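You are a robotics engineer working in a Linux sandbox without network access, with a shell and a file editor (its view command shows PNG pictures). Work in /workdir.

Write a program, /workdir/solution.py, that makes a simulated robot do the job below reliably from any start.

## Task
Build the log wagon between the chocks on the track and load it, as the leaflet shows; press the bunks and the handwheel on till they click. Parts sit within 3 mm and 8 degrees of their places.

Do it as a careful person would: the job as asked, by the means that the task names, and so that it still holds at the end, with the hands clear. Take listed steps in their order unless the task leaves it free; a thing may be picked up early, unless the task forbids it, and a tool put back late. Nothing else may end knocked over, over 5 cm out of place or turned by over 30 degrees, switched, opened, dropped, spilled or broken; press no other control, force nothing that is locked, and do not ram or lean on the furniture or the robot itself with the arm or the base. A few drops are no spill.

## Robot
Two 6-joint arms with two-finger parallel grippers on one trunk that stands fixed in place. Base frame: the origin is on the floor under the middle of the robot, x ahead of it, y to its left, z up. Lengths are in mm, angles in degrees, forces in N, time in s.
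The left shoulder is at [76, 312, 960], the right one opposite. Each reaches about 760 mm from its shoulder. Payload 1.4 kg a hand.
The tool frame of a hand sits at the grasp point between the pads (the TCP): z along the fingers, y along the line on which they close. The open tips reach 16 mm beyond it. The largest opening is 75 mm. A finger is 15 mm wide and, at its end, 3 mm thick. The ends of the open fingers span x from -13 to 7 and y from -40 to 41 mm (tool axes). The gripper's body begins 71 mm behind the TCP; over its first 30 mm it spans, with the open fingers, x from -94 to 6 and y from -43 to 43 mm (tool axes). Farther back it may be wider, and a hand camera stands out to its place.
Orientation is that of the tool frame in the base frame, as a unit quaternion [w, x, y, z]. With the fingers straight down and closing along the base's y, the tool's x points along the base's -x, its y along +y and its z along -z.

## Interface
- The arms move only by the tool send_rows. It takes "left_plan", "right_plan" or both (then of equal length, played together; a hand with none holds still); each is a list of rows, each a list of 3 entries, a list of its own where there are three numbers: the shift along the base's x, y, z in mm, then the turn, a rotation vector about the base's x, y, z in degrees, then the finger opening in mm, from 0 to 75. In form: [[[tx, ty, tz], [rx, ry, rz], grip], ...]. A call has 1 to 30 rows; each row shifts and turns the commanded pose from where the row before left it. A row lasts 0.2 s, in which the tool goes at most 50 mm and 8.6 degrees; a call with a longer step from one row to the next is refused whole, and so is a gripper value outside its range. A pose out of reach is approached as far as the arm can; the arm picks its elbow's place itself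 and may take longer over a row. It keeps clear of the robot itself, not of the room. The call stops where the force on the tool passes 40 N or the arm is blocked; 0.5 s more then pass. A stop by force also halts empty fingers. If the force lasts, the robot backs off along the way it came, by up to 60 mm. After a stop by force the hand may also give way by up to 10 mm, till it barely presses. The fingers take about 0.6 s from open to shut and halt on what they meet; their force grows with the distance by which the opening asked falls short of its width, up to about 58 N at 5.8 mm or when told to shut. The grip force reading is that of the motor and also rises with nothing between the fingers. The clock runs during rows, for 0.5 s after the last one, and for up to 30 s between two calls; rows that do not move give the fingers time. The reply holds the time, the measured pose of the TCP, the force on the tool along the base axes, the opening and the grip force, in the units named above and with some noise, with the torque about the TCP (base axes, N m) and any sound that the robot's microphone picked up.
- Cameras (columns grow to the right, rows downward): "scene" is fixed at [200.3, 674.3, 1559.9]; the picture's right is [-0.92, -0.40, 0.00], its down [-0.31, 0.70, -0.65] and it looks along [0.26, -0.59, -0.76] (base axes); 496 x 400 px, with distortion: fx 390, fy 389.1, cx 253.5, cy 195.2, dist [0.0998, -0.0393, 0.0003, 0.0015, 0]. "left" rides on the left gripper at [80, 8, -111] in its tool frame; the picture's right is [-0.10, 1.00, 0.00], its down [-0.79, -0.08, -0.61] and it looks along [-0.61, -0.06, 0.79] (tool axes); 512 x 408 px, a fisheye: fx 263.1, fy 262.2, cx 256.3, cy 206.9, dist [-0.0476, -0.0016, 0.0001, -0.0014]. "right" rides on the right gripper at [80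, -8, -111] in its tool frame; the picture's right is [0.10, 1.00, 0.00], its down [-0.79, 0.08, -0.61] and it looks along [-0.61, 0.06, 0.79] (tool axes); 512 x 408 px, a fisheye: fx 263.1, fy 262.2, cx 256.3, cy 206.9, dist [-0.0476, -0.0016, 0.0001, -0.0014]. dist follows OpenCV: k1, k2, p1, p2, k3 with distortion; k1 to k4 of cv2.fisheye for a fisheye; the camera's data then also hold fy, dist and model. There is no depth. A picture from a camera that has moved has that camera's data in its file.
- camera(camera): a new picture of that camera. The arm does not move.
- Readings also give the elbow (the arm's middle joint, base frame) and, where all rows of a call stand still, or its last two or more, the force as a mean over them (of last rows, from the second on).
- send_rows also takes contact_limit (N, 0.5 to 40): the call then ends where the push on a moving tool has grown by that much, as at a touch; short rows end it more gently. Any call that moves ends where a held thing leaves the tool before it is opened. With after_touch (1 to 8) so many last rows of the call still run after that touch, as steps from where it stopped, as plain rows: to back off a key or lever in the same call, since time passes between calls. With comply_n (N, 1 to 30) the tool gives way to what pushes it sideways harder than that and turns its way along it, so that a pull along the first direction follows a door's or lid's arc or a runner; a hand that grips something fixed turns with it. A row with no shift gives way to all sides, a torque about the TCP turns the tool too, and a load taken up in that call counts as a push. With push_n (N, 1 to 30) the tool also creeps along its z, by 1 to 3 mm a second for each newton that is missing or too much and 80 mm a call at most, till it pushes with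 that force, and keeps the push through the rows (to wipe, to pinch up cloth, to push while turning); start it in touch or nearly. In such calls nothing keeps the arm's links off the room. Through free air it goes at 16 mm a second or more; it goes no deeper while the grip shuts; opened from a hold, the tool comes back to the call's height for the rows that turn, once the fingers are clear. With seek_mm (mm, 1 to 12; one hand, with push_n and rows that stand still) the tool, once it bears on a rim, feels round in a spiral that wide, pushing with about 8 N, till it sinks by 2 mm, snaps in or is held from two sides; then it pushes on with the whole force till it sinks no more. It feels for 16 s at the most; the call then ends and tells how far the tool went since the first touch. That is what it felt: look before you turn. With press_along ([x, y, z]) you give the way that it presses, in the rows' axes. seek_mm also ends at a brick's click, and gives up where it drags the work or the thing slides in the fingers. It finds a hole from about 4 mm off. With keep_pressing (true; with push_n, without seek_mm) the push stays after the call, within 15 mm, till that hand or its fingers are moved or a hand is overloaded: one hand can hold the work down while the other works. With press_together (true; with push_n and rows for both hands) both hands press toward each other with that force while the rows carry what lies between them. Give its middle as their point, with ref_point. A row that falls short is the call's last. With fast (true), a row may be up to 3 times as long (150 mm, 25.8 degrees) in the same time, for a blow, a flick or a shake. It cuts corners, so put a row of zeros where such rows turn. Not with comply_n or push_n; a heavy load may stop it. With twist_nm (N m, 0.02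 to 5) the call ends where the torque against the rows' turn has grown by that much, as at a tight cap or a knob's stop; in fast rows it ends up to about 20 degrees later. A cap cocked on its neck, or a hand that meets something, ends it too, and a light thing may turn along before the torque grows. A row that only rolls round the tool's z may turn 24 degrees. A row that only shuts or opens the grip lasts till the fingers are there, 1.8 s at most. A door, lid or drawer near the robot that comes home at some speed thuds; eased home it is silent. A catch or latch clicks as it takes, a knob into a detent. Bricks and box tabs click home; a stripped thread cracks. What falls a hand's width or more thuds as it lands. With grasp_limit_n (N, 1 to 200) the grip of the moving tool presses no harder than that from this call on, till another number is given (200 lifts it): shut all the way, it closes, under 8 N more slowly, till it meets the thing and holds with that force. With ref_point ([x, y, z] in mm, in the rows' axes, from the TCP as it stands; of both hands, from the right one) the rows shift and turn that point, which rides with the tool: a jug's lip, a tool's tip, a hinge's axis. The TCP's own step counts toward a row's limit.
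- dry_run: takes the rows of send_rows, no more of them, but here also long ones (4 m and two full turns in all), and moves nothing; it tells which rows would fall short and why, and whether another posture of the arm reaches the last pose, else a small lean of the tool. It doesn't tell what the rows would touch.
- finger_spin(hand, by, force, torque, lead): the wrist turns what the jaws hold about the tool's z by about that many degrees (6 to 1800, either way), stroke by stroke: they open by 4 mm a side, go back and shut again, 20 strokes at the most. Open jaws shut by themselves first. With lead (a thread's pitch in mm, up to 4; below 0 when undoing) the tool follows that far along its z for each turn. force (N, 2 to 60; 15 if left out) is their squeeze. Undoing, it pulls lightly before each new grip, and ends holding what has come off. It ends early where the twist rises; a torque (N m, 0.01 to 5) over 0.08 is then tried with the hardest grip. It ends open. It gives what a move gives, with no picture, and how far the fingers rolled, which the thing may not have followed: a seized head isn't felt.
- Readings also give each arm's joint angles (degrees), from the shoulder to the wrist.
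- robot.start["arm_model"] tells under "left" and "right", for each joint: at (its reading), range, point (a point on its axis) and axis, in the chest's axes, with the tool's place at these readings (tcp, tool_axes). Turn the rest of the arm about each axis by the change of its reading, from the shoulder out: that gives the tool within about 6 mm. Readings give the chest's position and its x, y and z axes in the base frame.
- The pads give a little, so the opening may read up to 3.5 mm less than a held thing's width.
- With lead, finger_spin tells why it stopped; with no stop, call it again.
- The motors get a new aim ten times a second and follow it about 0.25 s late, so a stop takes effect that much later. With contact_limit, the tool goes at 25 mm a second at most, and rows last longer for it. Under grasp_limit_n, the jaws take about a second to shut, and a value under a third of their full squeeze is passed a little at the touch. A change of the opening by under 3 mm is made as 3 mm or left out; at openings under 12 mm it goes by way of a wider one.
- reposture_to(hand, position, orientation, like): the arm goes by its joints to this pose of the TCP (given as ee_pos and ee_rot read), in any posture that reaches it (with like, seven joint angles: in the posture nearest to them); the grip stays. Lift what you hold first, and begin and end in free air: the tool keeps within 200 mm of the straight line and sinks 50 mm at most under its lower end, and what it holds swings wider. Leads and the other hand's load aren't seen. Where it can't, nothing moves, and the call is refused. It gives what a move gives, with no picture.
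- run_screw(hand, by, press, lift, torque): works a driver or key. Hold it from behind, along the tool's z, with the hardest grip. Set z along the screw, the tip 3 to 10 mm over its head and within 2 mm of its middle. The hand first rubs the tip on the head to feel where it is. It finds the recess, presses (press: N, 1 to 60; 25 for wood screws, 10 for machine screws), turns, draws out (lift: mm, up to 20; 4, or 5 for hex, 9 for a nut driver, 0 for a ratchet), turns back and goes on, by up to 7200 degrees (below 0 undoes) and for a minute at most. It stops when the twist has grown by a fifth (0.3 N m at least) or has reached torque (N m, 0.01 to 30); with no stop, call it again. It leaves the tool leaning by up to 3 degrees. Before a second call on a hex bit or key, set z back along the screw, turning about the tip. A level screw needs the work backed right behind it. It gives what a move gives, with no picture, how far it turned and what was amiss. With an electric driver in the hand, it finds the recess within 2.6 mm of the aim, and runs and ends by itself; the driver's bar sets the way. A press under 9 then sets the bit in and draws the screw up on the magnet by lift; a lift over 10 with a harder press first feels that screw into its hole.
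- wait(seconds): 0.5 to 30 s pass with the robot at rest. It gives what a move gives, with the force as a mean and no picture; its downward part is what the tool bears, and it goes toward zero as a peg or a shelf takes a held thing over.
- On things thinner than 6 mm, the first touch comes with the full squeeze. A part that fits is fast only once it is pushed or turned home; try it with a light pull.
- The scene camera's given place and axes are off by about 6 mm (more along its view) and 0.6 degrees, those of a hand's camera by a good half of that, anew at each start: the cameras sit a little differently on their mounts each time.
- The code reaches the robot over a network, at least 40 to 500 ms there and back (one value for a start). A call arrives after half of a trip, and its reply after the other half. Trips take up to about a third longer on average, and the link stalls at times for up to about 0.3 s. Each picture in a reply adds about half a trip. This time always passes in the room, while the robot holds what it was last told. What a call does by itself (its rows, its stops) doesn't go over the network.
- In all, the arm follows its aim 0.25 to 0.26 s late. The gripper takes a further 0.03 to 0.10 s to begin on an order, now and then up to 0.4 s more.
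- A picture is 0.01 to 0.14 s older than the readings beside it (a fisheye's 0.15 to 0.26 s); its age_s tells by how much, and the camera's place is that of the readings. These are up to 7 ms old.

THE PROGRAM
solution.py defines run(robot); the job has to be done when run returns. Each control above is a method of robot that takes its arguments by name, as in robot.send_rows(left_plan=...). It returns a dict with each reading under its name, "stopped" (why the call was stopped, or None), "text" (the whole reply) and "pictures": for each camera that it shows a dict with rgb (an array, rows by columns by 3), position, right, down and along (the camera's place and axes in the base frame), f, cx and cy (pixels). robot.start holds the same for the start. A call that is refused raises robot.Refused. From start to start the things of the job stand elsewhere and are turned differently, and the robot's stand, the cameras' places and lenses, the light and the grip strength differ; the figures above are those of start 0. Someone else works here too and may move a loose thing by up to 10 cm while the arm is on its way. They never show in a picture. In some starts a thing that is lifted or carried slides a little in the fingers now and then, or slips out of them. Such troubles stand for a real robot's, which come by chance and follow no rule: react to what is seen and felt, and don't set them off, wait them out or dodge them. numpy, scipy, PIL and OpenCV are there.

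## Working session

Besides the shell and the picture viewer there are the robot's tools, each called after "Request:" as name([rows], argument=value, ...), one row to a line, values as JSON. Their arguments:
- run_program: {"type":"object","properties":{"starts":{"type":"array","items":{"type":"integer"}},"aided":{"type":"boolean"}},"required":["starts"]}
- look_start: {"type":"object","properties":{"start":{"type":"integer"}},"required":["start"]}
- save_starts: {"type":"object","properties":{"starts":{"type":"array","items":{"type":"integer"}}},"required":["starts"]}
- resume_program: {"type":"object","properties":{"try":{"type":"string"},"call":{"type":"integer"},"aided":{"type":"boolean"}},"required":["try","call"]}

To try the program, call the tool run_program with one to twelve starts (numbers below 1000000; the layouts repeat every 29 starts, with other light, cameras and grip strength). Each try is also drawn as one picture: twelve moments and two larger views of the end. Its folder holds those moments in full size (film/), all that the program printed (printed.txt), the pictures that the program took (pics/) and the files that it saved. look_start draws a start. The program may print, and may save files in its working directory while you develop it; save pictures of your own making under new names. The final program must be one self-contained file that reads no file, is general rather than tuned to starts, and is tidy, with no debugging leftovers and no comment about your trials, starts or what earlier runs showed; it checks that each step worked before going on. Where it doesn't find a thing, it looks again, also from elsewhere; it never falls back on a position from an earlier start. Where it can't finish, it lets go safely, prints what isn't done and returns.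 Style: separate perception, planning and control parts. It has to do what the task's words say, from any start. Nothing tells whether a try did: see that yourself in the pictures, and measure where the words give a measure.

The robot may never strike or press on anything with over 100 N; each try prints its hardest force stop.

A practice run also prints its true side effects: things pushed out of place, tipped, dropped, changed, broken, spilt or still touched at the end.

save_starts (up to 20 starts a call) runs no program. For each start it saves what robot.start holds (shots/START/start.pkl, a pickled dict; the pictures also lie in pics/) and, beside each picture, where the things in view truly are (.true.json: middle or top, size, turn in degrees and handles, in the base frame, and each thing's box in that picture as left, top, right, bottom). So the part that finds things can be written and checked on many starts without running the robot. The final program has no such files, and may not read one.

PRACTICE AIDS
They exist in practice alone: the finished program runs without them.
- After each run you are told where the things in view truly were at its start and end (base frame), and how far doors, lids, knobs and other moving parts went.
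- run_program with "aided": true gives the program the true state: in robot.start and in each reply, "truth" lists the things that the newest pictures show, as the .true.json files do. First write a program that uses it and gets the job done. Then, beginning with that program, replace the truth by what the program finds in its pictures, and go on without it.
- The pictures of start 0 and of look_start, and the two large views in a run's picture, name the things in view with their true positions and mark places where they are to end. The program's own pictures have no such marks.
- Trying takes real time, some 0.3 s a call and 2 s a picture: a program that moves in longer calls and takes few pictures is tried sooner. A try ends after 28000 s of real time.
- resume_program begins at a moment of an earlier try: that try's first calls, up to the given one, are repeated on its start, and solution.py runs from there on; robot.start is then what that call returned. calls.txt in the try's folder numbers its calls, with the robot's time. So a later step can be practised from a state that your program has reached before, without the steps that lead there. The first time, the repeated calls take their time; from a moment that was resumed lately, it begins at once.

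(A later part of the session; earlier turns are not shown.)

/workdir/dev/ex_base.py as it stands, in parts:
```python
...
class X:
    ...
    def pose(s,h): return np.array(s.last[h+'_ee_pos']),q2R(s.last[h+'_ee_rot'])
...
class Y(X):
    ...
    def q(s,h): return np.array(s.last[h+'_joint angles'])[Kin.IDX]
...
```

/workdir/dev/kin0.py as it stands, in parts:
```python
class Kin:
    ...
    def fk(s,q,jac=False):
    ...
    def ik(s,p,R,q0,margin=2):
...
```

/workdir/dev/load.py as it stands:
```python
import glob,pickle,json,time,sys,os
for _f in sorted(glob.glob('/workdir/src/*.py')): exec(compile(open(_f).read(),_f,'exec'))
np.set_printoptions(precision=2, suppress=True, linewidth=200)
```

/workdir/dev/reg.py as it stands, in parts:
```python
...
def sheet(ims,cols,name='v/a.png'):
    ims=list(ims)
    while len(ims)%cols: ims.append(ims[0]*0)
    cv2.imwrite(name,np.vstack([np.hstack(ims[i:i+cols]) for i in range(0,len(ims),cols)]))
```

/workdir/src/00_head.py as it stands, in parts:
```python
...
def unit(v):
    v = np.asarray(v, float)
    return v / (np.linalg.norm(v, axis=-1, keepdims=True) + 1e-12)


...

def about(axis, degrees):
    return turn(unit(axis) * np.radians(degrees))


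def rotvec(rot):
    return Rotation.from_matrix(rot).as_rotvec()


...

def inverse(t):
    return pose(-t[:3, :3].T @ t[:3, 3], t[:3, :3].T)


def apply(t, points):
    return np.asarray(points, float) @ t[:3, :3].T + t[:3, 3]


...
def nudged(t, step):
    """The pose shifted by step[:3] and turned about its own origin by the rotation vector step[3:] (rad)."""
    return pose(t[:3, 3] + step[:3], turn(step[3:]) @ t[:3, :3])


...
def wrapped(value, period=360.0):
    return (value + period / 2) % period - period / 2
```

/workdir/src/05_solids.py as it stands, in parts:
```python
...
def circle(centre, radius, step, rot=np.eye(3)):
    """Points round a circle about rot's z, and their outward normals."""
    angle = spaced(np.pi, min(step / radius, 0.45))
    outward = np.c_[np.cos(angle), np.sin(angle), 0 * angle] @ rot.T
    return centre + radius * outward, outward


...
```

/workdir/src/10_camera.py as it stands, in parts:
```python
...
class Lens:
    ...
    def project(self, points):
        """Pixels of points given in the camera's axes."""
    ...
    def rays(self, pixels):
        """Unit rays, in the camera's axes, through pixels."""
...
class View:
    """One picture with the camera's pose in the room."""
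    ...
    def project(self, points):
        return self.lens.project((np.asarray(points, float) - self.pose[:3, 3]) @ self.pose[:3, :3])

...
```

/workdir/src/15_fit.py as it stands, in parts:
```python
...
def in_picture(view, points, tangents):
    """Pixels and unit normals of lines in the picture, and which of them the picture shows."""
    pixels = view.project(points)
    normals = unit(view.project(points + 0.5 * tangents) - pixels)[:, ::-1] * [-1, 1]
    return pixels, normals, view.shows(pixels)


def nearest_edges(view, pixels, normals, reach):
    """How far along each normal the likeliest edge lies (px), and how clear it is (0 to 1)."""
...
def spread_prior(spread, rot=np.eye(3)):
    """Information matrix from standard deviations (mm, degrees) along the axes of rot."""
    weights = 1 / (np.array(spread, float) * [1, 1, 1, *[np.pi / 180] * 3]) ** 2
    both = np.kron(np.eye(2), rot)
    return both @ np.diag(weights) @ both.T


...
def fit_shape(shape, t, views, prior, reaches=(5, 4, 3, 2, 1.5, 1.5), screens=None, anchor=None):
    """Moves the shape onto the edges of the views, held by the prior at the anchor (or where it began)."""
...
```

View /workdir/v/a.png

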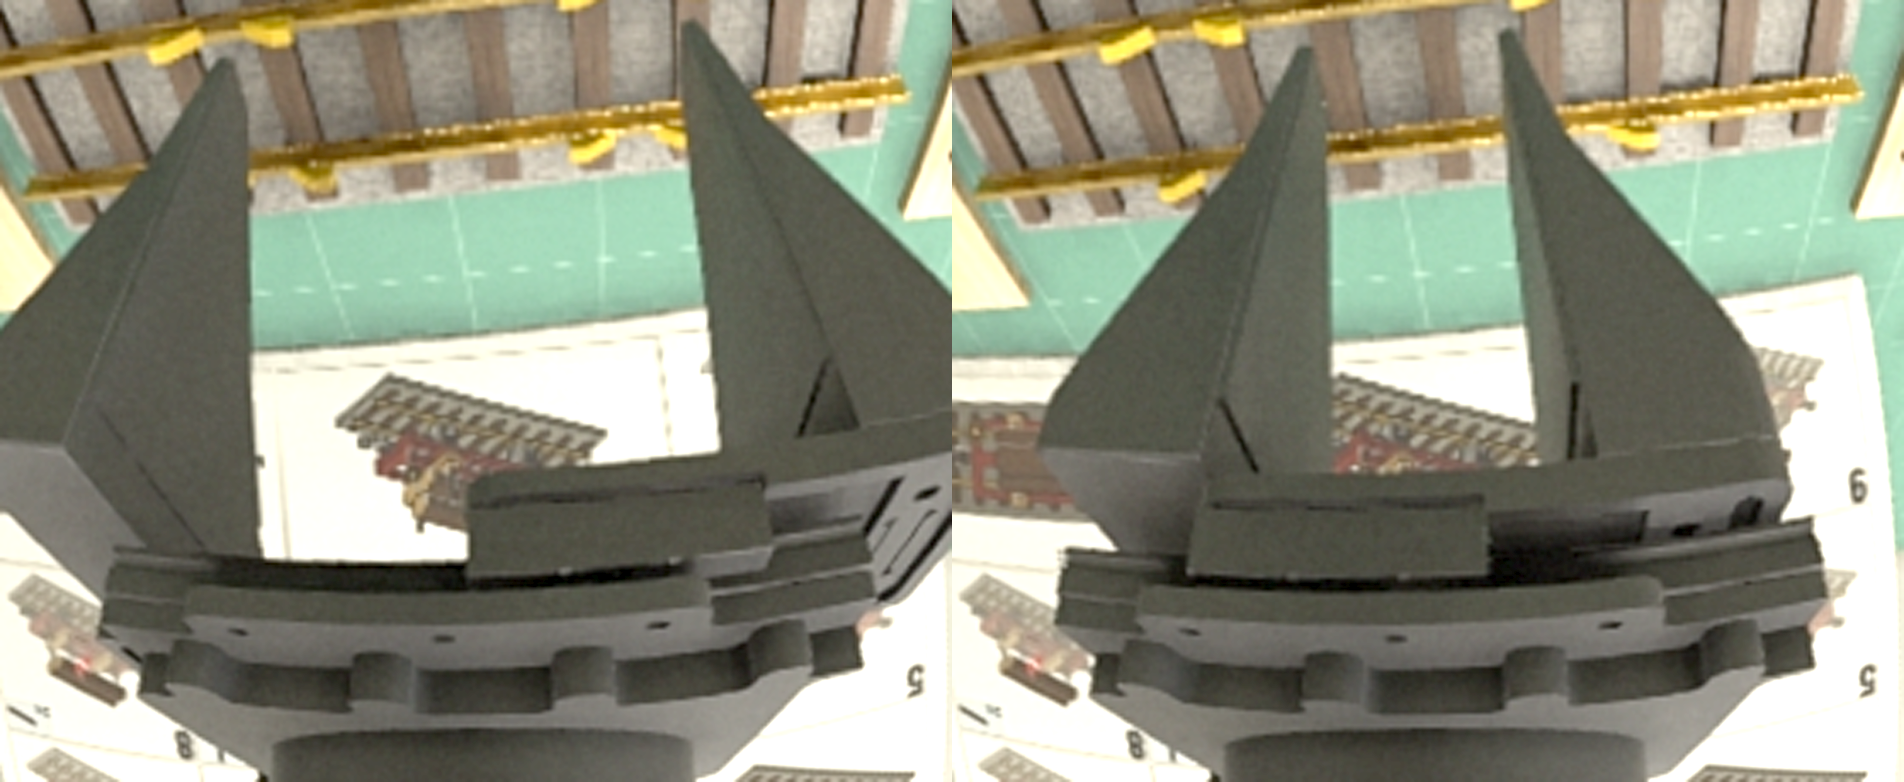

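```bash
cd /workdir && cat > dev/m_finger.py <<'E'
exec(open('dev/load.py').read()); exec(open('dev/reg.py').read())
from scipy.optimize import least_squares
def q2R(q): return Rotation.from_quat([q[1],q[2],q[3],q[0]]).as_matrix()
L=pickle.load(open('runs/008_start4/log.pkl','rb')); V=[]; lens=None
for i,(t,r) in enumerate(L):
    if 'left_ee_pos' in r: last=r
    if t.startswith('open'):
        p=r['pictures']['left']; lens=lens or Lens(p); v=View(p,lens); v.i=i
        v.pose=inverse(pose(last['left_ee_pos'],q2R(last['left_ee_rot'])))@v.pose; v.g=last['left_opening']; V.append(v)
print(V[0].pose)
def tri(pa,pb,s):
    # pixel in the 75 picture and in the 30 picture
    A=np.zeros((3,3));b=np.zeros(3)
    for v,p,o in((V[0],pa,0),(V[3],pb,952)):
        r=v.pose[:3,:3]@lens.rays(np.array([[(p[0]-o+.5)/3.4-.5+120,(p[1]+.5)/3.4-.5+170]]))[0]; c=v.pose[:3,3]-s*v.g/2*EY
        P=np.eye(3)-np.outer(r,r); A+=P;b+=P@c
    return np.linalg.solve(A,b)
print('tipL',tri((226,60),(1305,47),-1),'tipR',tri((690,22),(1506,32),1))
print('kinkL',tri((128,210),(1232,190),-1),'kinkR',tri((765,118),(1568,135),1))
print('baseL',tri((66,448),(1204,455),-1),'slotL',tri((95,405),(1218,396),-1),'slotR',tri((829,358),(1575,382),1))
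E
python dev/m_finger.py
```

```text
[[  -0.1    -0.79   -0.61   80.16]
 [   1.     -0.08   -0.06    8.78]
 [   0.     -0.61    0.79 -110.83]
 [   0.      0.      0.      1.  ]]
tipL [ 3.05 -2.07 12.36] tipR [ 2.28  1.01 13.12]
kinkL [  6.27  -7.13 -27.04] kinkR [ -1.01   7.97 -10.31]
baseL [  4.36  -5.28 -65.1 ] slotL [  0.02  -6.27 -55.2 ] slotR [  3.77   2.81 -57.57]
```

```bash
cd /workdir && cat > /tmp/a.py <<'E'
exec(open('dev/load.py').read()); exec(open('dev/reg.py').read())
L=pickle.load(open('runs/008_start4/log.pkl','rb')); ims=[]
for i,(t,r) in enumerate(L):
    if t.startswith('grip') and r['pictures']:
        p=r['pictures']['left']; im=cv2.rotate(p['rgb'][20:260,130:370,::-1].copy(),cv2.ROTATE_180)
        im=cv2.resize(im,None,fx=2,fy=2,interpolation=cv2.INTER_CUBIC); im=(255*np.clip(im/200.,0,1)**0.7).astype(np.uint8); cv2.putText(im,t,(5,20),0,.7,(0,255,255),2); ims.append(im)
sheet(ims,4)
E
python /tmp/a.py
```

```text
(no output)
```

View /workdir/v/a.png

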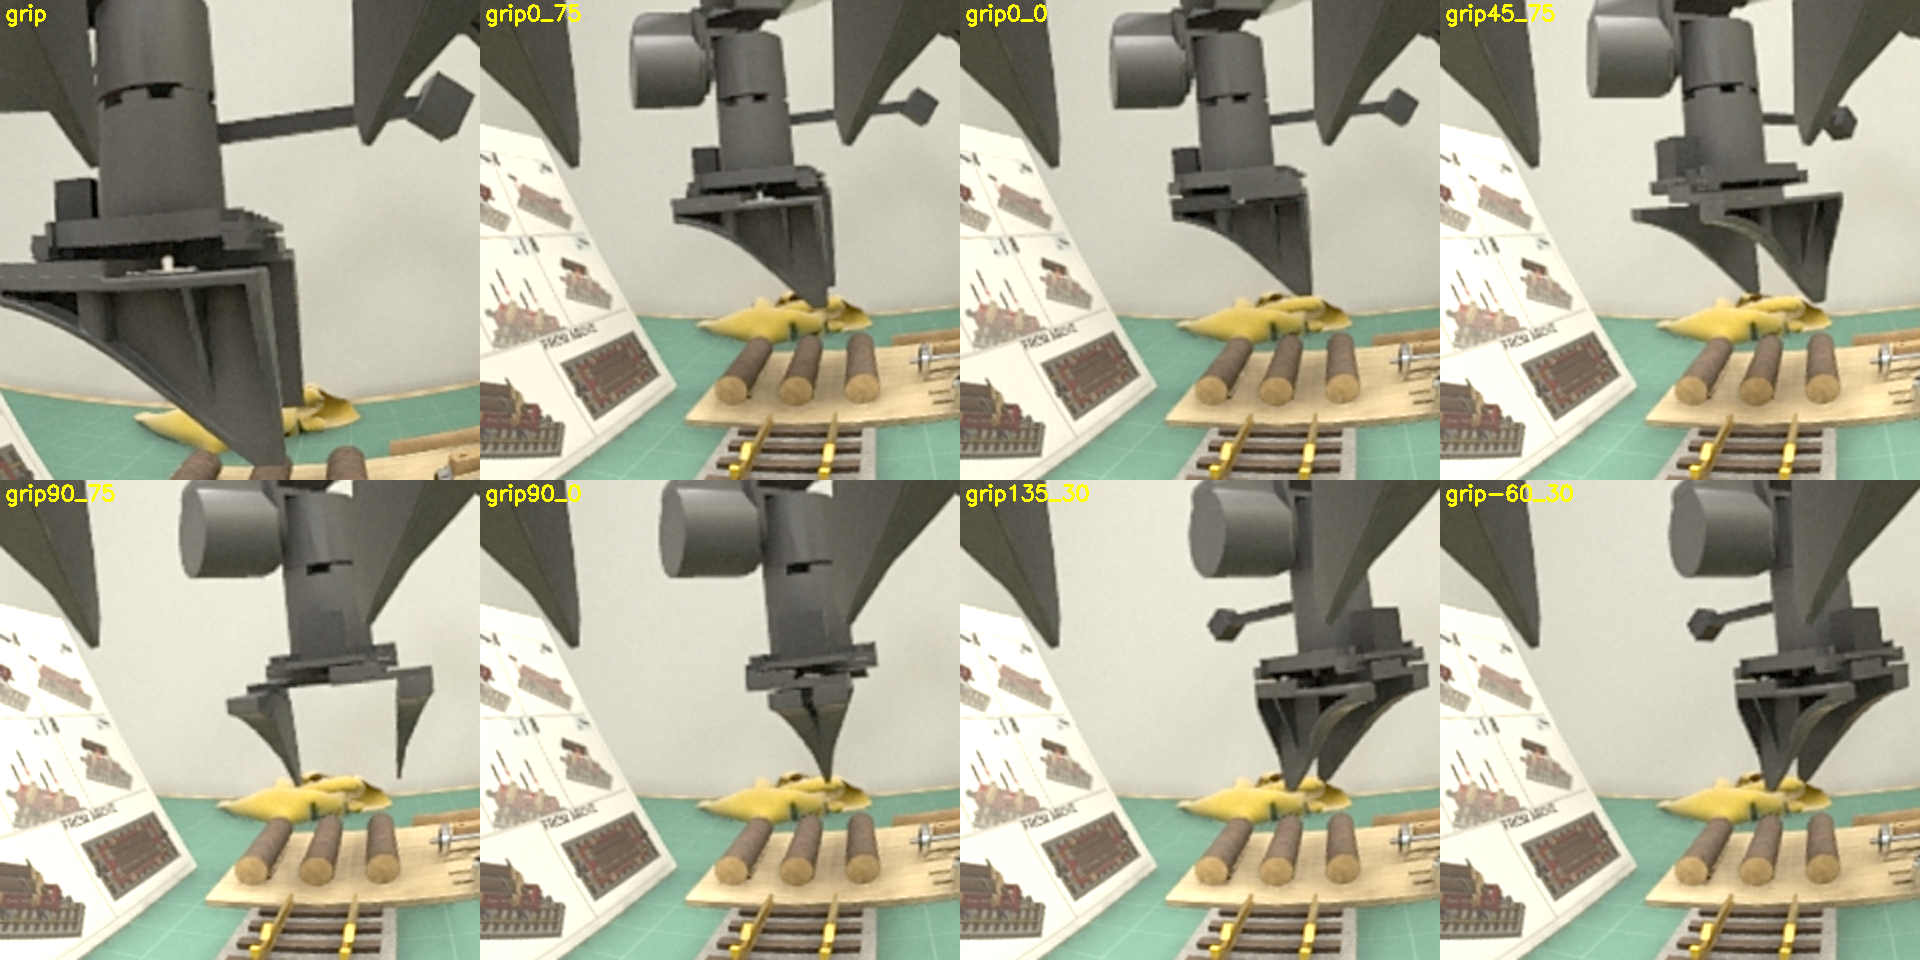

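```bash
cd /workdir && cat >> dev/m_finger.py <<'E'
def lines(P,g):
    # P: dict of vertices (x,dy,z)
    out=[]
    for s in(-1,1):
        for a,b,n,lo,hi in(('A0','A1',14,.08,1),('B0','B1',8,.12,.9),('B1','B2',10,.12,1),('T0','T1',1,.5,.5)):
            pa,pb=[np.array(P[k])*[1,s,1]+s*g/2*EY for k in(a,b)]
            for f in np.linspace(lo,hi,n): out.append((pa+f*(pb-pa),unit(pb-pa)))
    out=np.array(out); return out[:,0],out[:,1]
def mk(x):
    return dict(A0=(x[0],x[1],8),A1=(x[2],x[3],-15),B0=(x[4],x[5],12),B1=(x[6],x[7],x[8]),B2=(x[9],x[10],-45),T0=(x[11],0,x[12]),T1=(x[11],2.5,x[12]))
def cam(v,x):
    return nudged(v.base,np.r_[0,x[13],0,np.radians(x[14:17])])
import copy
for v in V: v.base=v.pose
x=np.array([-6,0,-35,0,3,2.5,3,7,-16,3,20,3,12.7,-.5,0,0,0.]); x0=x.copy(); sd=np.array([5,.3,8,.5,1.5,1,1.5,2,4,1.5,3,1.5,1,2,.3,.01,.3])
for reach in(6,5,4,3,2,2,1.5,1.5):
    obs=[]
    for v in V:
        if v.g<15: continue
        v.pose=cam(v,x); pts,tg=lines(mk(x),v.g); px,nr,_=in_picture(v,pts,tg); off,cl=nearest_edges(v,px,nr,reach); obs.append((v,px+nr*off[:,None],nr,cl))
    def f(x):
        r=[]
        for v,q,nr,cl in obs:
            v.pose=cam(v,x); r.append(((v.project(lines(mk(x),v.g)[0])-q)*nr).sum(1)*cl/0.4)
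        return np.r_[np.concatenate(r),(x-x0)/sd]
    x=least_squares(f,x,loss='cauchy').x
print(x,mk(x),np.median(np.abs(f(x)))*.4)
ims=[]
for v in(V[0],V[3]):
    im=cv2.resize(v.rgb[170:320,150:370,::-1],None,fx=4,fy=4,interpolation=cv2.INTER_CUBIC); im=(255*np.clip(im/170.,0,1)**0.7).astype(np.uint8)
    for q in (v.project(lines(mk(x),v.g)[0])-[150,170]+.5)*4-.5: cv2.circle(im,tuple(np.round(q*16).astype(int)),24,(0,0,255),-1,cv2.LINE_AA,4)
    ims.append(im)
sheet(ims,2)
class FL:
    def __init__(s,g): s.l=lines(mk(x),g)
    def outline(s,eye): return s.l
res={'left':[],'right':[]}
for k in range(29):
    S=pickle.load(open(f'shots/{k}/start.pkl','rb'))
    for h in res:
        p=S['pictures'][h]; v=View(p,Lens(p)); v.pose=inverse(pose(S[h+'_ee_pos'],q2R(S[h+'_ee_rot'])))@v.pose
        best=None
        for d in itertools.product((-4,0,4),(-4,0,4)):
            t0=pose(d[0]*v.pose[:3,0]+d[1]*v.pose[:3,1])
            F=fit_shape(FL(S[h+'_opening']),t0,[v],spread_prior([4,4,4,.3,.3,.3]),anchor=np.eye(4))
            if best is None or F.support>best.support: best=F
        res[h].append(np.r_[best.pose[:3,3],np.degrees(rotvec(best.pose[:3,:3])),best.support,v.pose[:3,3]])
for h in res:
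    r=np.array(res[h]); ok=r[:,6]>0.5; print(h,ok.sum(),r[ok].mean(0),r[ok].std(0)); print(r[:6])
E
python dev/m_finger.py | tail -22
```

```text
[[  -0.1    -0.79   -0.61   80.16]
 [   1.     -0.08   -0.06    8.78]
 [   0.     -0.61    0.79 -110.83]
 [   0.      0.      0.      1.  ]]
tipL [ 3.05 -2.07 12.36] tipR [ 2.28  1.01 13.12]
kinkL [  6.27  -7.13 -27.04] kinkR [ -1.01   7.97 -10.31]
baseL [  4.36  -5.28 -65.1 ] slotL [  0.02  -6.27 -55.2 ] slotR [  3.77   2.81 -57.57]
[-11.87  -0.19 -33.32   0.85   3.91   2.54   3.48   7.41 -14.98   3.51  19.76   3.06  12.73   0.74   0.25  -0.    -0.22] {'A0': (np.float64(-11.868497463418992), np.float64(-0.18594182647991983), 8), 'A1': (np.float64(-33.32252662128258), np.float64(0.8493206369779391), -15), 'B0': (np.float64(3.9075593751905355), np.float64(2.5392367299425866), 12), 'B1': (np.float64(3.4802098968277555), np.float64(7.411014517707539), np.float64(-14.975215793624296)), 'B2': (np.float64(3.512195197776241), np.float64(19.759593390978335), -45), 'T0': (np.float64(3.058870860466349), 0, np.float64(12.727552709485638)), 'T1': (np.float64(3.058870860466349), 2.5, np.float64(12.727552709485638))} 0.24831249734612948
left 28 [   2.57    0.52    2.89    0.03   -0.1    -0.01    0.81   80.2     8.23 -110.95] [3.3  1.88 2.68 0.1  0.03 0.05 0.06 0.97 0.97 0.19]
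[[   3.44   -0.81    0.31    0.19   -0.13   -0.09    0.82   78.73    7.98 -110.89]
 [   5.02    1.62    0.57    0.16   -0.13   -0.07    0.83   81.88    8.28 -111.02]
 [  -2.46   -1.65    7.13    0.09   -0.11   -0.03    0.81   79.9     6.08 -110.89]
 [   4.99    1.32   -0.06    0.14   -0.12   -0.07    0.86   80.46    8.91 -110.89]
 [   0.12   -0.66   -0.25   -0.14   -0.02    0.06    0.87   79.89    9.29 -111.1 ]
 [  -1.18    2.04    5.34    0.03   -0.13   -0.03    0.8    79.23    8.71 -111.1 ]]
right 27 [   3.13   -0.16    2.71   -0.     -0.09    0.      0.81   80.52   -7.92 -110.63] [2.5  1.77 3.42 0.11 0.05 0.06 0.04 0.52 0.54 0.15]
[[   4.15   -1.43    2.85    0.02   -0.16    0.01    0.82   80.36   -7.08 -110.48]
 [   0.91    4.82    2.8     0.04   -0.15   -0.06    0.76   80.13   -8.31 -110.75]
 [   6.52   -1.48   -0.9     0.04   -0.06   -0.01    0.81   79.68   -7.5  -110.38]
 [   1.58    0.47    1.39   -0.11   -0.17    0.04    0.84   80.68   -8.31 -110.43]
 [   0.76    0.49    6.01   -0.11   -0.12    0.06    0.78   80.97   -8.15 -110.51]
 [   4.34   -0.71    5.99    0.01   -0.1    -0.      0.82   80.82   -7.25 -110.41]]
```

View /workdir/v/a.png

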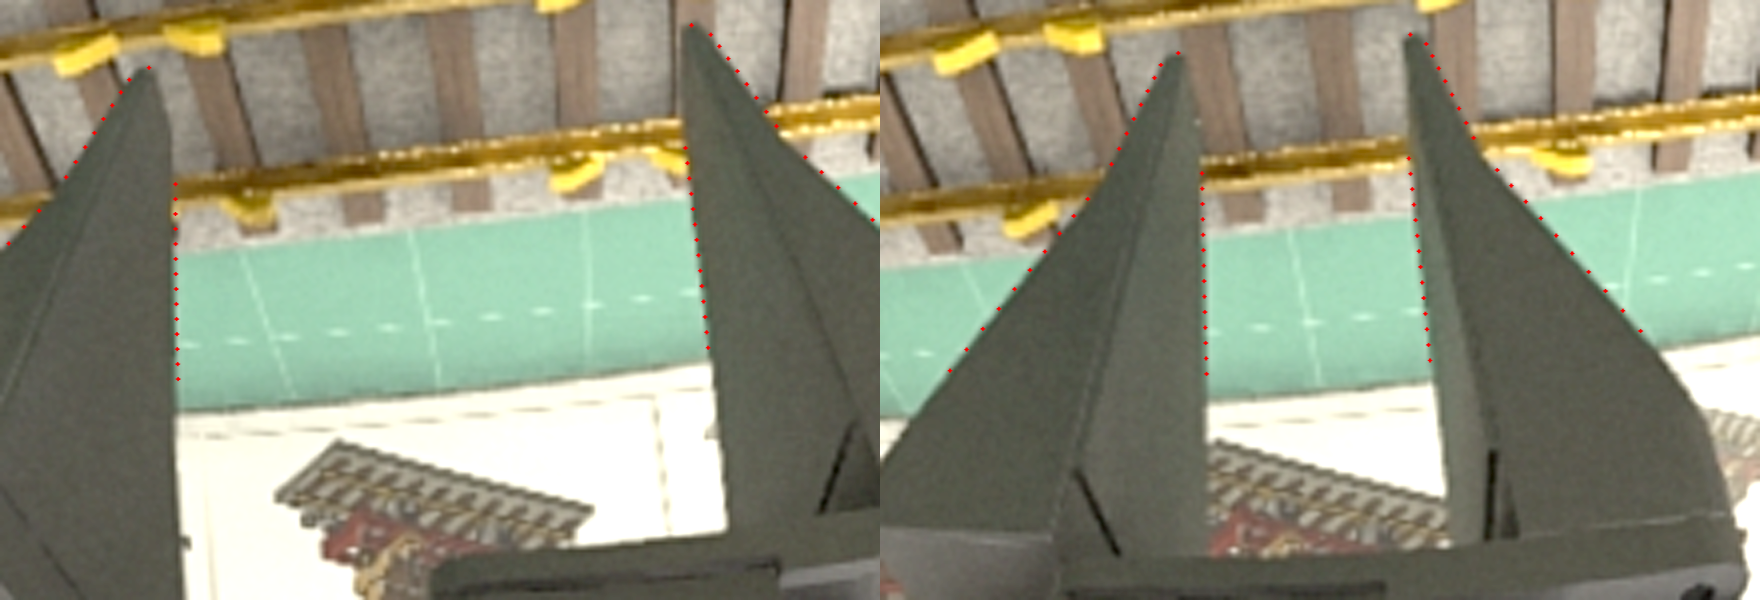

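```bash
cd /workdir && cat > /tmp/a.py <<'E'
exec(open('dev/load.py').read())
from scipy.spatial.transform import Rotation as Rot
exec(open('dev/kin0.py').read())
def q2R(q): return Rot.from_quat([q[1],q[2],q[3],q[0]]).as_matrix()
L=pickle.load(open('runs/008_start4/log.pkl','rb'))
print(L[0][1].keys()); print(L[0][1]['arm_model']['left'])
K=Kin(L[0][1],'left')
p,R,J,P=K.fk(np.array([0,45,70,45,90,0.]),True); print(p,R,P,J[3:].T,sep='\n')
rows=[]
for i,(t,r) in enumerate(L):
    if 'qc' in r:
        q,_=K.ik(np.array(r['left_ee_pos']),q2R(r['left_ee_rot']),r['qc'],0)
        rows.append(np.r_[q-r['qc'],np.array(r['left_ee_pos'])-r['cmd'][1],r['left_wrist_force'],r['time_s']])
print(np.array(rows)[[0,1,2,3,4,5,6,7,8,9,10,11,12,13,14,15,16,17,18,19,20,21,22,23,24,25,26,27,28,29,30,48,49,50,51,52,53,54,55,56,57,58,59,60,61]])
print(L[-1][1]['text'])
E
python /tmp/a.py
```

```text
dict_keys(['stopped', 'text', 'time_s', 'left_ee_pos', 'left_ee_rot', 'left_wrist_force', 'left_torque', 'left_opening', 'left_finger_force', 'left_joint angles', 'left_elbow', 'right_ee_pos', 'right_ee_rot', 'right_wrist_force', 'right_torque', 'right_opening', 'right_finger_force', 'right_joint angles', 'right_elbow', 'chest position', 'chest axes', 'pictures', 'arm_model'])
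{'at': [17.23, 14.87, 0.0, 91.76, 72.86, 89.7, 16.69], 'range': [[-148.0, 173.0], [-88.0, 118.0], [0.0, 0.0], [2.0, 175.0], [-88.0, 88.0], [2.0, 178.0], [-118.0, 118.0]], 'point': [[60.0, 300.0, -40.9], [79.1, 294.1, 0.0], [79.1, 294.1, 0.0], [143.8, 274.0, 255.2], [384.4, 199.4, 242.5], [422.8, 187.5, 168.9], [385.3, 198.9, 133.2]], 'axis': [[0.0, 0.0, -1.0], [0.2962, 0.9551, 0.0], [0.0, 0.0, 0.0], [0.2962, 0.9551, 0.0], [0.2962, 0.9551, 0.0], [0.9551, -0.2962, 0.0088], [-0.0069, 0.0077, 0.9999]], 'slides': [False, False, False, False, False, False, False], 'tcp': [342.2, 198.3, 1.9], 'tool_axes': [[-0.9999, 0.0095, -0.0069], [0.0095, 0.9999, -0.0076], [0.0069, -0.0077, -0.9999]]}
[554.9  300.39 856.83]
[[-0.94 -0.    0.34]
 [-0.    1.    0.  ]
 [-0.34 -0.   -0.94]]
[[  59.98  300.22  919.3 ]
 [  79.97  300.25  960.2 ]
 [ 266.67  300.3  1146.91]
 [ 514.04  300.41 1097.68]
 [ 576.49  300.44 1041.71]
 [ 551.45  300.4   994.98]]
[[ 0.    0.   -1.  ]
 [-0.    1.    0.  ]
 [-0.    1.    0.  ]
 [-0.    1.    0.  ]
 [ 0.94  0.    0.34]
 [-0.34 -0.    0.94]]
[[ -0.14  -0.17   0.2    0.41  -0.64   0.18  -2.48   0.28  -0.16   3.6   -1.5   -0.1   67.5 ]
 [ -0.13  -0.17   0.46   0.08  -0.76  -0.02  -2.6    0.07  -1.2    3.2   -1.6    0.5   68.4 ]
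 [ -0.1   -0.23  -0.    -0.31  -0.82  -0.27   0.97  -1.93   2.17  -5.2    2.2   -0.6   69.4 ]
 [ -0.05  -0.03  -0.27  -0.24  -0.7   -0.47   1.65  -2.14   1.82  -4.3    3.3    0.2   70.3 ]
 [ -0.12  -0.17  -0.11  -0.44  -0.76  -0.53   2.03  -1.85   2.28  -3.1    1.7   -0.1   71.3 ]
 [ -0.12  -0.26   0.16  -0.77  -0.76  -0.89   2.22  -1.57   1.93  -5.2    2.7    0.3   72.2 ]
 [ -0.07  -0.    -0.26  -0.41  -0.51  -0.73   2.5   -1.58   1.68  -2.9    2.3   -0.4   73.1 ]
 [ -0.07  -0.25   0.35  -0.69  -0.54  -0.83   1.09  -0.91   0.82   3.    -1.1    0.1   74.  ]
 [ -0.17  -0.38   0.57  -0.75  -0.75  -0.64   0.57  -0.53   0.76  -3.9    2.8   -0.9   75.  ]
 [ -0.17  -0.41   0.59  -0.66  -0.76  -0.62   0.16  -0.36   0.8    2.2   -0.5    0.8   75.9 ]
 [ -0.09  -0.37   0.23  -0.51  -0.5   -0.47   1.25  -0.99   2.23  -5.2    3.2   -0.5   76.9 ]
 [ -0.13  -0.38   0.23  -0.71  -0.66  -0.48   1.94  -1.42   2.46  -5.     2.4    0.4   77.9 ]
 [  0.02  -0.09  -0.18  -0.2   -0.38  -0.25   1.25  -1.79   1.73  -4.3    2.    -1.1   78.8 ]
 [  0.03  -0.04  -0.18  -0.13  -0.14  -0.05   1.16  -1.26   1.4   -3.2    1.7    0.    79.8 ]
 [  0.02   0.05  -0.32   0.08  -0.09   0.04   0.97  -0.93   1.16   2.    -1.8    0.3   80.8 ]
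 [  0.06   0.1   -0.24   0.3    0.19   0.28  -0.21  -0.11   0.12   2.8   -0.6    0.8   81.7 ]
 [ -0.03   0.41  -0.36   0.81   0.3    0.44  -1.6    1.62  -2.22   4.2   -2.3   -0.2   82.6 ]
 [  0.1    0.53  -0.64   0.8    0.55   0.72  -0.68   0.53  -1.77  -2.4    0.2    0.    83.5 ]
 [  0.12   0.55  -0.77   0.89   0.35   0.41  -0.67  -0.05  -1.32  -1.5    1.    -0.5   84.5 ]
 [  0.2    0.7   -0.95   1.13   0.58   0.68  -1.05  -0.14  -1.88  -0.4   -1.    -2.1   85.4 ]
 [ -0.03   0.24  -0.05   0.83   0.12   0.31  -3.03   1.87  -2.53   5.7   -2.4   -0.8   86.3 ]
 [  0.14   0.07   0.18   0.61   0.37   0.52  -3.4    0.97  -2.1    5.8   -2.8   -0.9   87.3 ]
 [  0.13   0.3   -0.12   0.88   0.53   0.59  -3.18   1.38  -2.76   1.4   -1.9   -0.7   88.2 ]
 [  0.15  -0.04   0.41   0.48   0.55   0.46  -3.65   1.58  -2.33   4.2   -3.1   -0.1   89.2 ]
 [  0.01   0.16   0.21   0.59   0.39   0.7   -3.13   1.97  -3.     2.6   -1.4   -1.4   90.1 ]
 [  0.11   0.12   0.23   0.54   0.49   0.53  -3.2    1.46  -2.78   5.3   -3.2    0.1   91.1 ]
 [  0.12   0.2   -0.08   0.73   0.6    0.5   -2.47   1.45  -1.96  -0.7    0.2   -1.4   92.  ]
 [ -0.05   0.27  -0.09   0.73   0.21   0.3   -2.34   1.94  -2.54   4.9   -1.6   -0.9   92.9 ]
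 [  0.     0.3   -0.11   0.73   0.22   0.45  -2.5    1.43  -2.73   6.3   -2.6   -0.6   94.  ]
 [ -0.     0.3   -0.     0.72   0.44   0.63  -2.77   2.11  -3.32   2.7   -0.6   -0.5   95.  ]
 [ -0.05   0.41  -0.15   0.82   0.41   0.25  -2.43   2.58  -3.61   0.6   -1.    -1.4   95.9 ]
 [ -0.08  -0.11  -0.14  -0.57  -0.78  -0.79   2.5   -2.23   2.19  -3.2    1.9    0.3  112.7 ]
 [ -0.09  -0.24   0.21  -0.69  -0.81  -0.78   1.47  -1.78   1.46  -4.     2.7    0.4  113.7 ]
 [ -0.09   0.01  -0.43  -0.41  -0.77  -0.79   3.06  -2.46   2.4   -3.7    1.3    0.1  114.7 ]
 [ -0.23  -0.27  -0.29  -0.33  -0.94  -0.9    2.86  -1.47   3.8   -0.6    0.3    0.8  115.6 ]
 [ -0.11  -0.43   0.17  -0.51  -0.73  -0.9    1.48  -1.31   2.96  -4.8    2.7   -0.3  116.5 ]
 [ -0.04  -0.37   0.11  -0.6   -0.73  -0.93   1.7   -2.09   2.78  -4.6    3.    -0.2  117.4 ]
 [  0.11   0.23  -0.2    0.45   0.21  -0.15  -1.22   0.39  -1.14   3.8   -2.1    0.9  118.5 ]
 [ -0.11   0.31  -0.11   0.75   0.24   0.34  -2.14   2.63  -2.6    5.    -3.8    0.1  119.4 ]
 [ -0.01   0.28   0.03   0.52   0.38   0.5   -2.14   1.94  -2.9    4.    -2.4   -1.2  120.3 ]
 [  0.     0.22   0.09   0.62   0.39   0.61  -2.73   2.02  -2.84   3.8   -2.4   -0.6  121.3 ]
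 [  0.13   0.66  -0.68   1.25   0.59   0.7   -2.4    1.17  -3.11   3.7   -1.8   -0.1  122.2 ]
 [  0.05   0.27   0.17   0.52   0.5    0.5   -2.85   1.98  -3.63   5.4   -3.3   -0.3  123.2 ]
 [  0.04   0.19   0.3    0.07   0.39   0.48  -1.75   1.28  -3.23   4.2   -2.1   -0.7  124.1 ]
 [  0.03   0.17   0.31   0.08   0.38   0.47  -1.75   1.38  -3.13   4.6   -3.9   -0.4  125.  ]]
time_s: 128.8
left_ee_pos: [518.2, 101.5, 857.2]
left_ee_rot: [0.212, 0.081, 0.974, -0.015]
left_wrist_force: [2.9, -2.5, 0.5]
left_mean force: [3.8, -2.16, -0.36]
left_torque: [0.09, 0.06, 0.04]
left_opening: 74.6
left_finger_force: 0.1
left_joint angles: [24.4, 42.1, 0.0, 75.7, 38.5, 96.4, 13.5]
left_elbow: [240.0, 218.9, 1156.2]
right_ee_pos: [380.4, -300.9, 879.8]
right_ee_rot: [0.129, -0.003, 0.992, -0.002]
right_wrist_force: [-0.3, 0.4, -0.3]
right_mean force: [-0.34, -0.07, -0.24]
right_torque: [0.01, 0.02, 0.03]
right_opening: 74.6
right_finger_force: 0.1
right_joint angles: [0.0, 10.5, 0.0, 115.7, 39.0, 90.2, -0.4]
right_elbow: [128.0, -299.8, 1220.0]
left joints allow a turn about the tool's z of: [130.0, -100.0]
chest position: [0.1, 0.2, 960.2]
chest axes: [[1.0, 0.0, 0.0], [0.0, 1.0, 0.0], [0.0, 0.0, 1.0]]
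```

```bash
cd /workdir && python - <<'E'
import re
s=open('src/00_head.py').read()
s=s.replace('''def about(axis, degrees):''','''def turns(axis, radians):
    """Rotation matrices about one unit axis, for an array of angles."""
    cross = np.cross(np.eye(3), axis)
    angle = np.asarray(radians, float)[..., None, None]
    return np.eye(3) + np.sin(angle) * cross + (1 - np.cos(angle)) * (cross @ cross)


def about(axis, degrees):''')
s=s.replace('''def inverse(t):''','''def spun(axis, degrees):
    return pose(rot=about(axis, degrees))


def inverse(t):''')
open('src/00_head.py','w').write(s)
E
cat > src/30_arm.py <<'E'
# ======================================================================================================
# The arms' geometry, and how their true poses differ from their readings
# ======================================================================================================

JOINTS = [0, 1, 3, 4, 5, 6]


def read_pose(reading, side):
    w, x, y, z = reading[side + "_ee_rot"]
    return pose(reading[side + "_ee_pos"], Rotation.from_quat([x, y, z, w]).as_matrix())


class Kinematics:
    """Six joints: one upright, three parallel, and two that cross in the wrist."""

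    def __init__(self, start, side):
        model = start["arm_model"][side]
        chest = pose(start["chest position"], np.array(start["chest axes"]).T)
        self.rest = np.array(model["at"])[JOINTS]
        self.limits = np.array(model["range"])[JOINTS]
        self.points = apply(chest, np.array(model["point"])[JOINTS])
        self.axes = unit(np.array(model["axis"])[JOINTS] @ chest[:3, :3].T)
        self.tool = chest @ pose(model["tcp"], np.array(model["tool_axes"]).T)
        self.tool[:3, :3] = Rotation.from_matrix(self.tool[:3, :3]).as_matrix()
        self.wrist = self.points[5] + self.axes[5] * ((self.points[4] - self.points[5]) @ self.axes[5])
        self.plane = np.cross(self.axes[0], self.axes[1]) + 1j * self.axes[0]
        self.links = np.diff(self.points[1:4] @ self.plane)
        self.straight = self.rest[2] + np.degrees(np.angle(self.links[0] / self.links[1]))

    def chain(self, q):
        """Tool poses, and the joints' points and axes, for an array of joint angles."""
        q = np.radians(np.asarray(q, float) - self.rest)
        t = np.broadcast_to(np.eye(4), q.shape[:-1] + (4, 4))
        points, axes = [], []
        for k in range(6):
            points.append(t[..., :3, :3] @ self.points[k] + t[..., :3, 3])
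            axes.append(t[..., :3, :3] @ self.axes[k])
            step = np.zeros(t.shape) + np.eye(4)
            step[..., :3, :3] = turns(self.axes[k], q[..., k])
            step[..., :3, 3] = self.points[k] - step[..., :3, :3] @ self.points[k]
            t = t @ step
        return t @ self.tool, np.stack(points, -2), np.stack(axes, -2)

    def forward(self, q):
        return self.chain(q)[0]

    def solve(self, t):
        """Joint angles, elbow up, for an array of tool poses; the elbow is straight where one is too far."""
        def angle(axis, a, b):
            return np.arctan2(np.cross(a, b) @ axis, (a * b).sum(-1) - (a @ axis) * (b @ axis))

        up, normal, bend, roll = self.axes[[0, 1, 4, 5]]
        move = np.asarray(t) @ inverse(self.tool)
        wrist = move[..., :3, :3] @ self.wrist + move[..., :3, 3] - self.points[0]
        swing = angle(up, self.wrist - self.points[0], wrist)
        back = turns(up, -swing)
        wrist, rot = (back @ wrist[..., None])[..., 0] + self.points[0], back @ move[..., :3, :3]
        rest = angle(bend, normal, roll)
        flex = np.sign(rest) * np.arccos(np.clip(rot @ roll @ normal, -1, 1)) - rest
        pitch = angle(normal, turns(bend, flex) @ roll, rot @ roll)
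        twist = angle(roll, bend, turns(bend, -flex) @ turns(normal, -pitch) @ rot @ bend)
        target = (wrist - turns(normal, pitch) @ (self.wrist - self.points[3]) - self.points[1]) @ self.plane
        a, b = self.links
        cosine = (np.abs(target) ** 2 - abs(a) ** 2 - abs(b) ** 2) / (2 * abs(a * b))
        elbow = np.angle(a / b) + np.arccos(np.clip(cosine, -1, 1))
        shoulder = np.angle(target / (a + b * np.exp(1j * elbow)))
        change = np.stack([swing, shoulder, elbow, pitch - shoulder - elbow, flex, twist], -1)
        middle = self.limits.mean(1)
        return middle + wrapped(self.rest + np.degrees(change) - middle)

    def spare(self, q):
        """Degrees left to the nearest joint limit; a nearly straight elbow counts as one."""
        low = np.maximum(self.limits[:, 0], [-180, -180, self.straight + 10, -180, 20, -180])
        high = np.minimum(self.limits[:, 1], [180, 180, 180, 180, 160, 180])
        return np.minimum(q - low, high - q).min(-1)
E
cat > /tmp/a.py <<'E'
exec(open('dev/load.py').read())
S=pickle.load(open('shots/0/start.pkl','rb'))
K={h:Kinematics(S,h) for h in('left','right')}
k=K['left']; print(k.straight,k.links)
q=np.random.uniform([-80,-20,20,-80,20,-110],[80,100,150,80,160,110],(1000,6))
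t=time.time(); q2=k.solve(k.forward(q)); print(time.time()-t); e=np.abs(q2-q).max(1); print(np.percentile(e,[50,90,99]), np.percentile(np.abs(k.forward(q2)-k.forward(q)).max((1,2)),[50,90,99]))
print(k.solve(read_pose(S,'left')),S['left_joint angles'])
import collections
c=collections.defaultdict(list)
for i in range(29):
    T={}
    for f in glob.glob(f'shots/{i}/pics/*.true.json'):
        for x in json.load(open(f))['things'] if isinstance(json.load(open(f)),dict) else json.load(open(f)):
            T[(x['name'],tuple(x['centre']))]=x
    print(i,' '.join('%s%s'%(n.split()[-1][:3],p[:2]) for (n,p),x in sorted(T.items()) if n in('log',) or 'track' in n or 'hand' in n or 'coup' in n))
E
python /tmp/a.py
```

```text
13.746985913468379 [ 23.98-262.9j 251.24 +22.4j]
0.0031642913818359375
[0.01 0.03 0.24] [0.03 0.04 0.05]
[-37.19   5.23 103.67  71.43  90.53 -36.53] [-37.2, 5.2, 0.0, 103.6, 71.5, 90.5, -36.5]
0 han(751.0, 352.0) cou(551.0, 319.0) cou(700.0, 369.0) log(552.0, -187.0) log(608.0, -187.0) log(664.0, -186.0)
1 han(601.0, 327.0) cou(465.0, 265.0) cou(636.0, 279.0) log(447.0, -225.0) log(503.0, -225.0) log(559.0, -225.0)
2 han(687.0, 370.0) cou(402.0, 369.0) cou(489.0, 348.0) log(383.0, -118.0) log(439.0, -119.0) log(495.0, -119.0)
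3 han(700.0, 243.0) cou(573.0, 291.0) cou(786.0, 347.0) log(546.0, -221.0) log(604.0, -289.0) log(658.0, -217.0)
4 han(627.0, 332.0) tra(435.0, 100.0) cou(426.0, 312.0) cou(490.0, 286.0) log(394.0, -172.0) log(450.0, -170.0) log(506.0, -169.0)
5 han(635.0, 358.0) cou(437.0, 285.0) cou(571.0, 340.0) log(499.0, -185.0) log(554.0, -187.0) log(610.0, -190.0)
6 han(652.0, 425.0) cou(527.0, 368.0) cou(573.0, 368.0) log(497.0, -125.0) log(553.0, -125.0) log(609.0, -125.0)
7 han(631.0, 375.0) cou(574.0, 341.0) cou(798.0, 365.0) log(535.0, -137.0) log(591.0, -140.0) log(647.0, -142.0)
8 han(694.0, 248.0) tra(535.0, 0.0) cou(510.0, 227.0) cou(763.0, 221.0) log(494.0, -272.0) log(550.0, -275.0) log(606.0, -278.0)
9 han(531.0, 236.0) cou(465.0, 260.0) cou(714.0, 256.0) log(446.0, -254.0) log(502.0, -255.0) log(558.0, -257.0)
10 han(791.0, 355.0) cou(557.0, 327.0) cou(622.0, 309.0) log(541.0, -181.0) log(596.0, -185.0) log(652.0, -189.0)
11 han(701.0, 314.0) cou(442.0, 260.0) cou(763.0, 291.0) log(553.0, -240.0) log(609.0, -237.0) log(665.0, -234.0)
12 han(654.0, 329.0) cou(477.0, 318.0) cou(709.0, 284.0) log(433.0, -198.0) log(489.0, -201.0) log(545.0, -204.0)
13 han(647.0, 331.0) cou(449.0, 292.0) cou(582.0, 283.0) log(495.0, -186.0) log(551.0, -186.0) log(607.0, -186.0)
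14 han(598.0, 388.0) cou(502.0, 335.0) cou(763.0, 411.0) log(492.0, -122.0) log(547.0, -120.0) log(603.0, -119.0)
15 han(726.0, 409.0) cou(446.0, 380.0) cou(519.0, 392.0) log(447.0, -125.0) log(503.0, -125.0) log(559.0, -125.0)
16 han(604.0, 217.0) cou(466.0, 226.0) cou(657.0, 303.0) log(455.0, -300.0) log(511.0, -302.0) log(567.0, -304.0)
17 han(692.0, 291.0) tra(485.0, 50.0) cou(356.0, 249.0) cou(611.0, 233.0) log(454.0, -250.0) log(510.0, -251.0) log(566.0, -253.0)
18 han(537.0, 272.0) cou(473.0, 332.0) cou(641.0, 333.0) log(447.0, -175.0) log(503.0, -175.0) log(559.0, -175.0)
19 han(679.0, 220.0) cou(586.0, 270.0) cou(638.0, 292.0) log(542.0, -228.0) log(598.0, -227.0) log(654.0, -226.0)
20 han(736.0, 314.0) tra(485.0, 50.0) cou(478.0, 248.0) cou(520.0, 273.0) log(441.0, -231.0) log(497.0, -230.0) log(553.0, -229.0)
21 han(697.0, 482.0) cou(512.0, 368.0) cou(722.0, 426.0) log(497.0, -142.0) log(553.0, -143.0) log(609.0, -143.0)
22 han(796.0, 385.0) cou(539.0, 371.0) cou(605.0, 317.0) log(477.0, -130.0) log(533.0, -132.0) log(589.0, -134.0)
23 han(669.0, 206.0) cou(525.0, 182.0) cou(788.0, 208.0) log(547.0, -275.0) log(603.0, -275.0) log(659.0, -275.0)
24 han(702.0, 370.0) cou(557.0, 365.0) cou(776.0, 391.0) log(532.0, -140.0) log(588.0, -136.0) log(644.0, -132.0)
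25 han(574.0, 268.0) cou(527.0, 318.0) cou(667.0, 395.0) log(479.0, -191.0) log(535.0, -200.0) log(590.0, -209.0)
26 han(592.0, 203.0) tra(435.0, 0.0) cou(420.0, 233.0) cou(539.0, 226.0) log(397.0, -275.0) log(453.0, -275.0) log(509.0, -275.0)
27 han(598.0, 472.0) cou(475.0, 358.0) cou(697.0, 388.0) log(430.0, -144.0) log(486.0, -142.0) log(542.0, -140.0)
28 han(528.0, 198.0) tra(435.0, 0.0) cou(422.0, 211.0) cou(687.0, 250.0) log(396.0, -307.0) log(452.0, -306.0) log(508.0, -304.0)
```

```bash
cd /workdir && cat > /tmp/a.py <<'E'
exec(open('dev/load.py').read())
S=pickle.load(open('shots/0/start.pkl','rb'))
K={h:Kinematics(S,h) for h in('left','right')}
DOWN=np.diag([-1.,1,-1])
def tab(name,p,yaws,tips=12):
    print(name,p)
    for h in K:
        for yaw in yaws:
            s=''
            for lean in range(-45,76,15):
                R=about(EZ,yaw)@about(EY,-lean)@DOWN
                q=K[h].solve(pose(np.array(p)-tips*R[:,2],R)); err=gap(K[h].forward(q),pose(np.array(p)-tips*R[:,2],R))[0]
                s+=('%7.0f'%K[h].spare(q) if err<.5 else '%5.0fmm'%-err)
            print('  ',h[0],'%4d'%yaw,s)
print('lean       ',''.join('%7d'%l for l in range(-45,76,15)))
for xt,yt in((585,150),(585,0),(535,100)):
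    tab('frame',(xt,yt,810),(-90,90))
    tab('coupler R',(xt,yt-114,802),(-90,90))
    tab('coupler L',(xt,yt+114,802),(-90,90))
tab('far coupler',(798,365,747),(-90,-45,0,45,90))
tab('far coupler',(788,208,747),(-90,-45,0,45,90))
E
python /tmp/a.py
```

```text
lean            -45    -30    -15      0     15     30     45     60     75
frame (585, 150, 810)
   l  -90  -105mm  -79mm  -55mm  -33mm  -14mm     -7     12     10     -5
   l   90      12     12      2   -9mm  -27mm  -49mm  -77mm -108mm -140mm
   r  -90   -33mm  -61mm  -96mm -135mm -179mm -223mm -267mm -307mm -340mm
   r   90  -311mm -275mm -234mm -192mm -149mm -106mm  -66mm  -29mm     -2
coupler R (585, 36, 802)
   l  -90  -176mm -144mm -112mm  -80mm  -50mm  -22mm     -1     13     -1
   l   90      12      1  -16mm  -41mm  -70mm -103mm -139mm -175mm -208mm
   r  -90       2  -15mm  -41mm  -72mm -107mm -146mm -185mm -223mm -257mm
   r   90  -226mm -192mm -155mm -119mm  -83mm  -48mm  -17mm     14      4
coupler L (585, 264, 802)
   l  -90   -47mm  -28mm  -13mm   -3mm     -0     -1   -5mm  -21mm  -52mm
   l   90   -19mm   -6mm     -3      1   -1mm  -11mm  -27mm  -51mm  -84mm
   r  -90   -89mm -122mm -163mm -209mm -257mm -307mm -354mm -396mm -430mm
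   r   90  -402mm -364mm -320mm -273mm -224mm -175mm -129mm  -89mm  -59mm
frame (585, 0, 810)
   l  -90  -200mm -168mm -134mm -100mm  -67mm  -36mm   -8mm     14      1
   l   90       7   -6mm  -29mm  -57mm  -89mm -125mm -162mm -199mm -231mm
   r  -90       7   -6mm  -29mm  -57mm  -90mm -125mm -162mm -199mm -232mm
   r   90  -200mm -168mm -134mm -100mm  -67mm  -36mm   -7mm     14      1
coupler R (585, -114, 802)
   l  -90  -283mm -247mm -208mm -167mm -126mm  -85mm  -48mm  -13mm     10
   l   90   -18mm  -44mm  -76mm -113mm -154mm -197mm -239mm -279mm -313mm
   r  -90      17     13     -6  -16mm  -38mm  -64mm  -94mm -128mm -160mm
   r   90  -126mm  -98mm  -70mm  -45mm  -22mm   -3mm     14     11     -5
coupler L (585, 114, 802)
   l  -90  -126mm  -98mm  -70mm  -45mm  -22mm   -3mm     13     11     -5
   l   90      17     13     -6  -16mm  -38mm  -64mm  -94mm -128mm -160mm
   r  -90   -18mm  -44mm  -76mm -113mm -154mm -197mm -240mm -279mm -313mm
   r   90  -283mm -247mm -208mm -167mm -126mm  -85mm  -48mm  -13mm     10
frame (535, 100, 810)
   l  -90   -96mm  -66mm  -36mm   -8mm     21     33     26     11     -4
   l   90      21     18     14     10     -5  -29mm  -62mm  -96mm -129mm
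   r  -90      -8     -6  -27mm  -66mm -109mm -153mm -196mm -236mm -269mm
   r   90  -241mm -204mm -164mm -122mm  -79mm  -38mm      0     21     10
coupler R (535, -14, 802)
   l  -90  -175mm -140mm -104mm  -66mm  -29mm      7     30     16      3
   l   90       3      4      2  -18mm  -55mm  -94mm -134mm -172mm -206mm
   r  -90       7      7      5   -5mm  -39mm  -76mm -115mm -153mm -186mm
   r   90  -155mm -121mm  -85mm  -50mm  -15mm     19     29     15      1
coupler L (535, 214, 802)
   l  -90   -28mm   -3mm     13     22     27     30     25     10     -3
   l   90      26     30     28     23     17      9   -1mm  -31mm  -64mm
   r  -90   -20mm  -53mm  -93mm -139mm -187mm -237mm -284mm -326mm -361mm
   r   90  -333mm -294mm -250mm -203mm -154mm -105mm  -59mm  -19mm     13
far coupler (798, 365, 747)
   l  -90  -218mm -208mm -203mm -203mm -208mm -218mm -234mm -258mm -294mm
   l  -45  -360mm -321mm -278mm -235mm -191mm -149mm -111mm  -79mm  -55mm
   l    0  -416mm -368mm -312mm -249mm -183mm -117mm  -58mm  -11mm     18
   l   45  -380mm -338mm -290mm -240mm -188mm -138mm  -92mm  -54mm  -30mm
   l   90  -256mm -237mm -222mm -211mm -204mm -202mm -205mm -216mm -242mm
   r  -90  -325mm -353mm -388mm -429mm -474mm -520mm -566mm -609mm -645mm
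   r  -45  -493mm -479mm -469mm -461mm -457mm -456mm -460mm -469mm -491mm
   r    0  -627mm -586mm -540mm -491mm -441mm -392mm -347mm -308mm -282mm
   r   45  -668mm -621mm -565mm -502mm -435mm -370mm -310mm -262mm -232mm
   r   90  -614mm -575mm -533mm -488mm -443mm -399mm -358mm -322mm -296mm
far coupler (788, 208, 747)
   l  -90  -257mm -236mm -219mm -205mm -196mm -191mm -192mm -200mm -222mm
   l  -45  -377mm -334mm -286mm -234mm -181mm -129mm  -81mm  -42mm  -18mm
   l    0  -408mm -361mm -305mm -242mm -176mm -111mm  -51mm   -5mm     23
   l   45  -348mm -310mm -268mm -226mm -185mm -145mm -109mm  -78mm  -55mm
   l   90  -203mm -195mm -192mm -194mm -202mm -215mm -233mm -259mm -295mm
   r  -90  -244mm -266mm -294mm -328mm -366mm -407mm -449mm -490mm -526mm
   r  -45  -417mm -395mm -377mm -361mm -349mm -340mm -335mm -335mm -341mm
   r    0  -535mm -491mm -442mm -389mm -334mm -280mm -230mm -189mm -163mm
   r   45  -560mm -514mm -458mm -396mm -330mm -265mm -206mm -159mm -131mm
   r   90  -493mm -456mm -417mm -378mm -339mm -302mm -268mm -237mm -212mm
```

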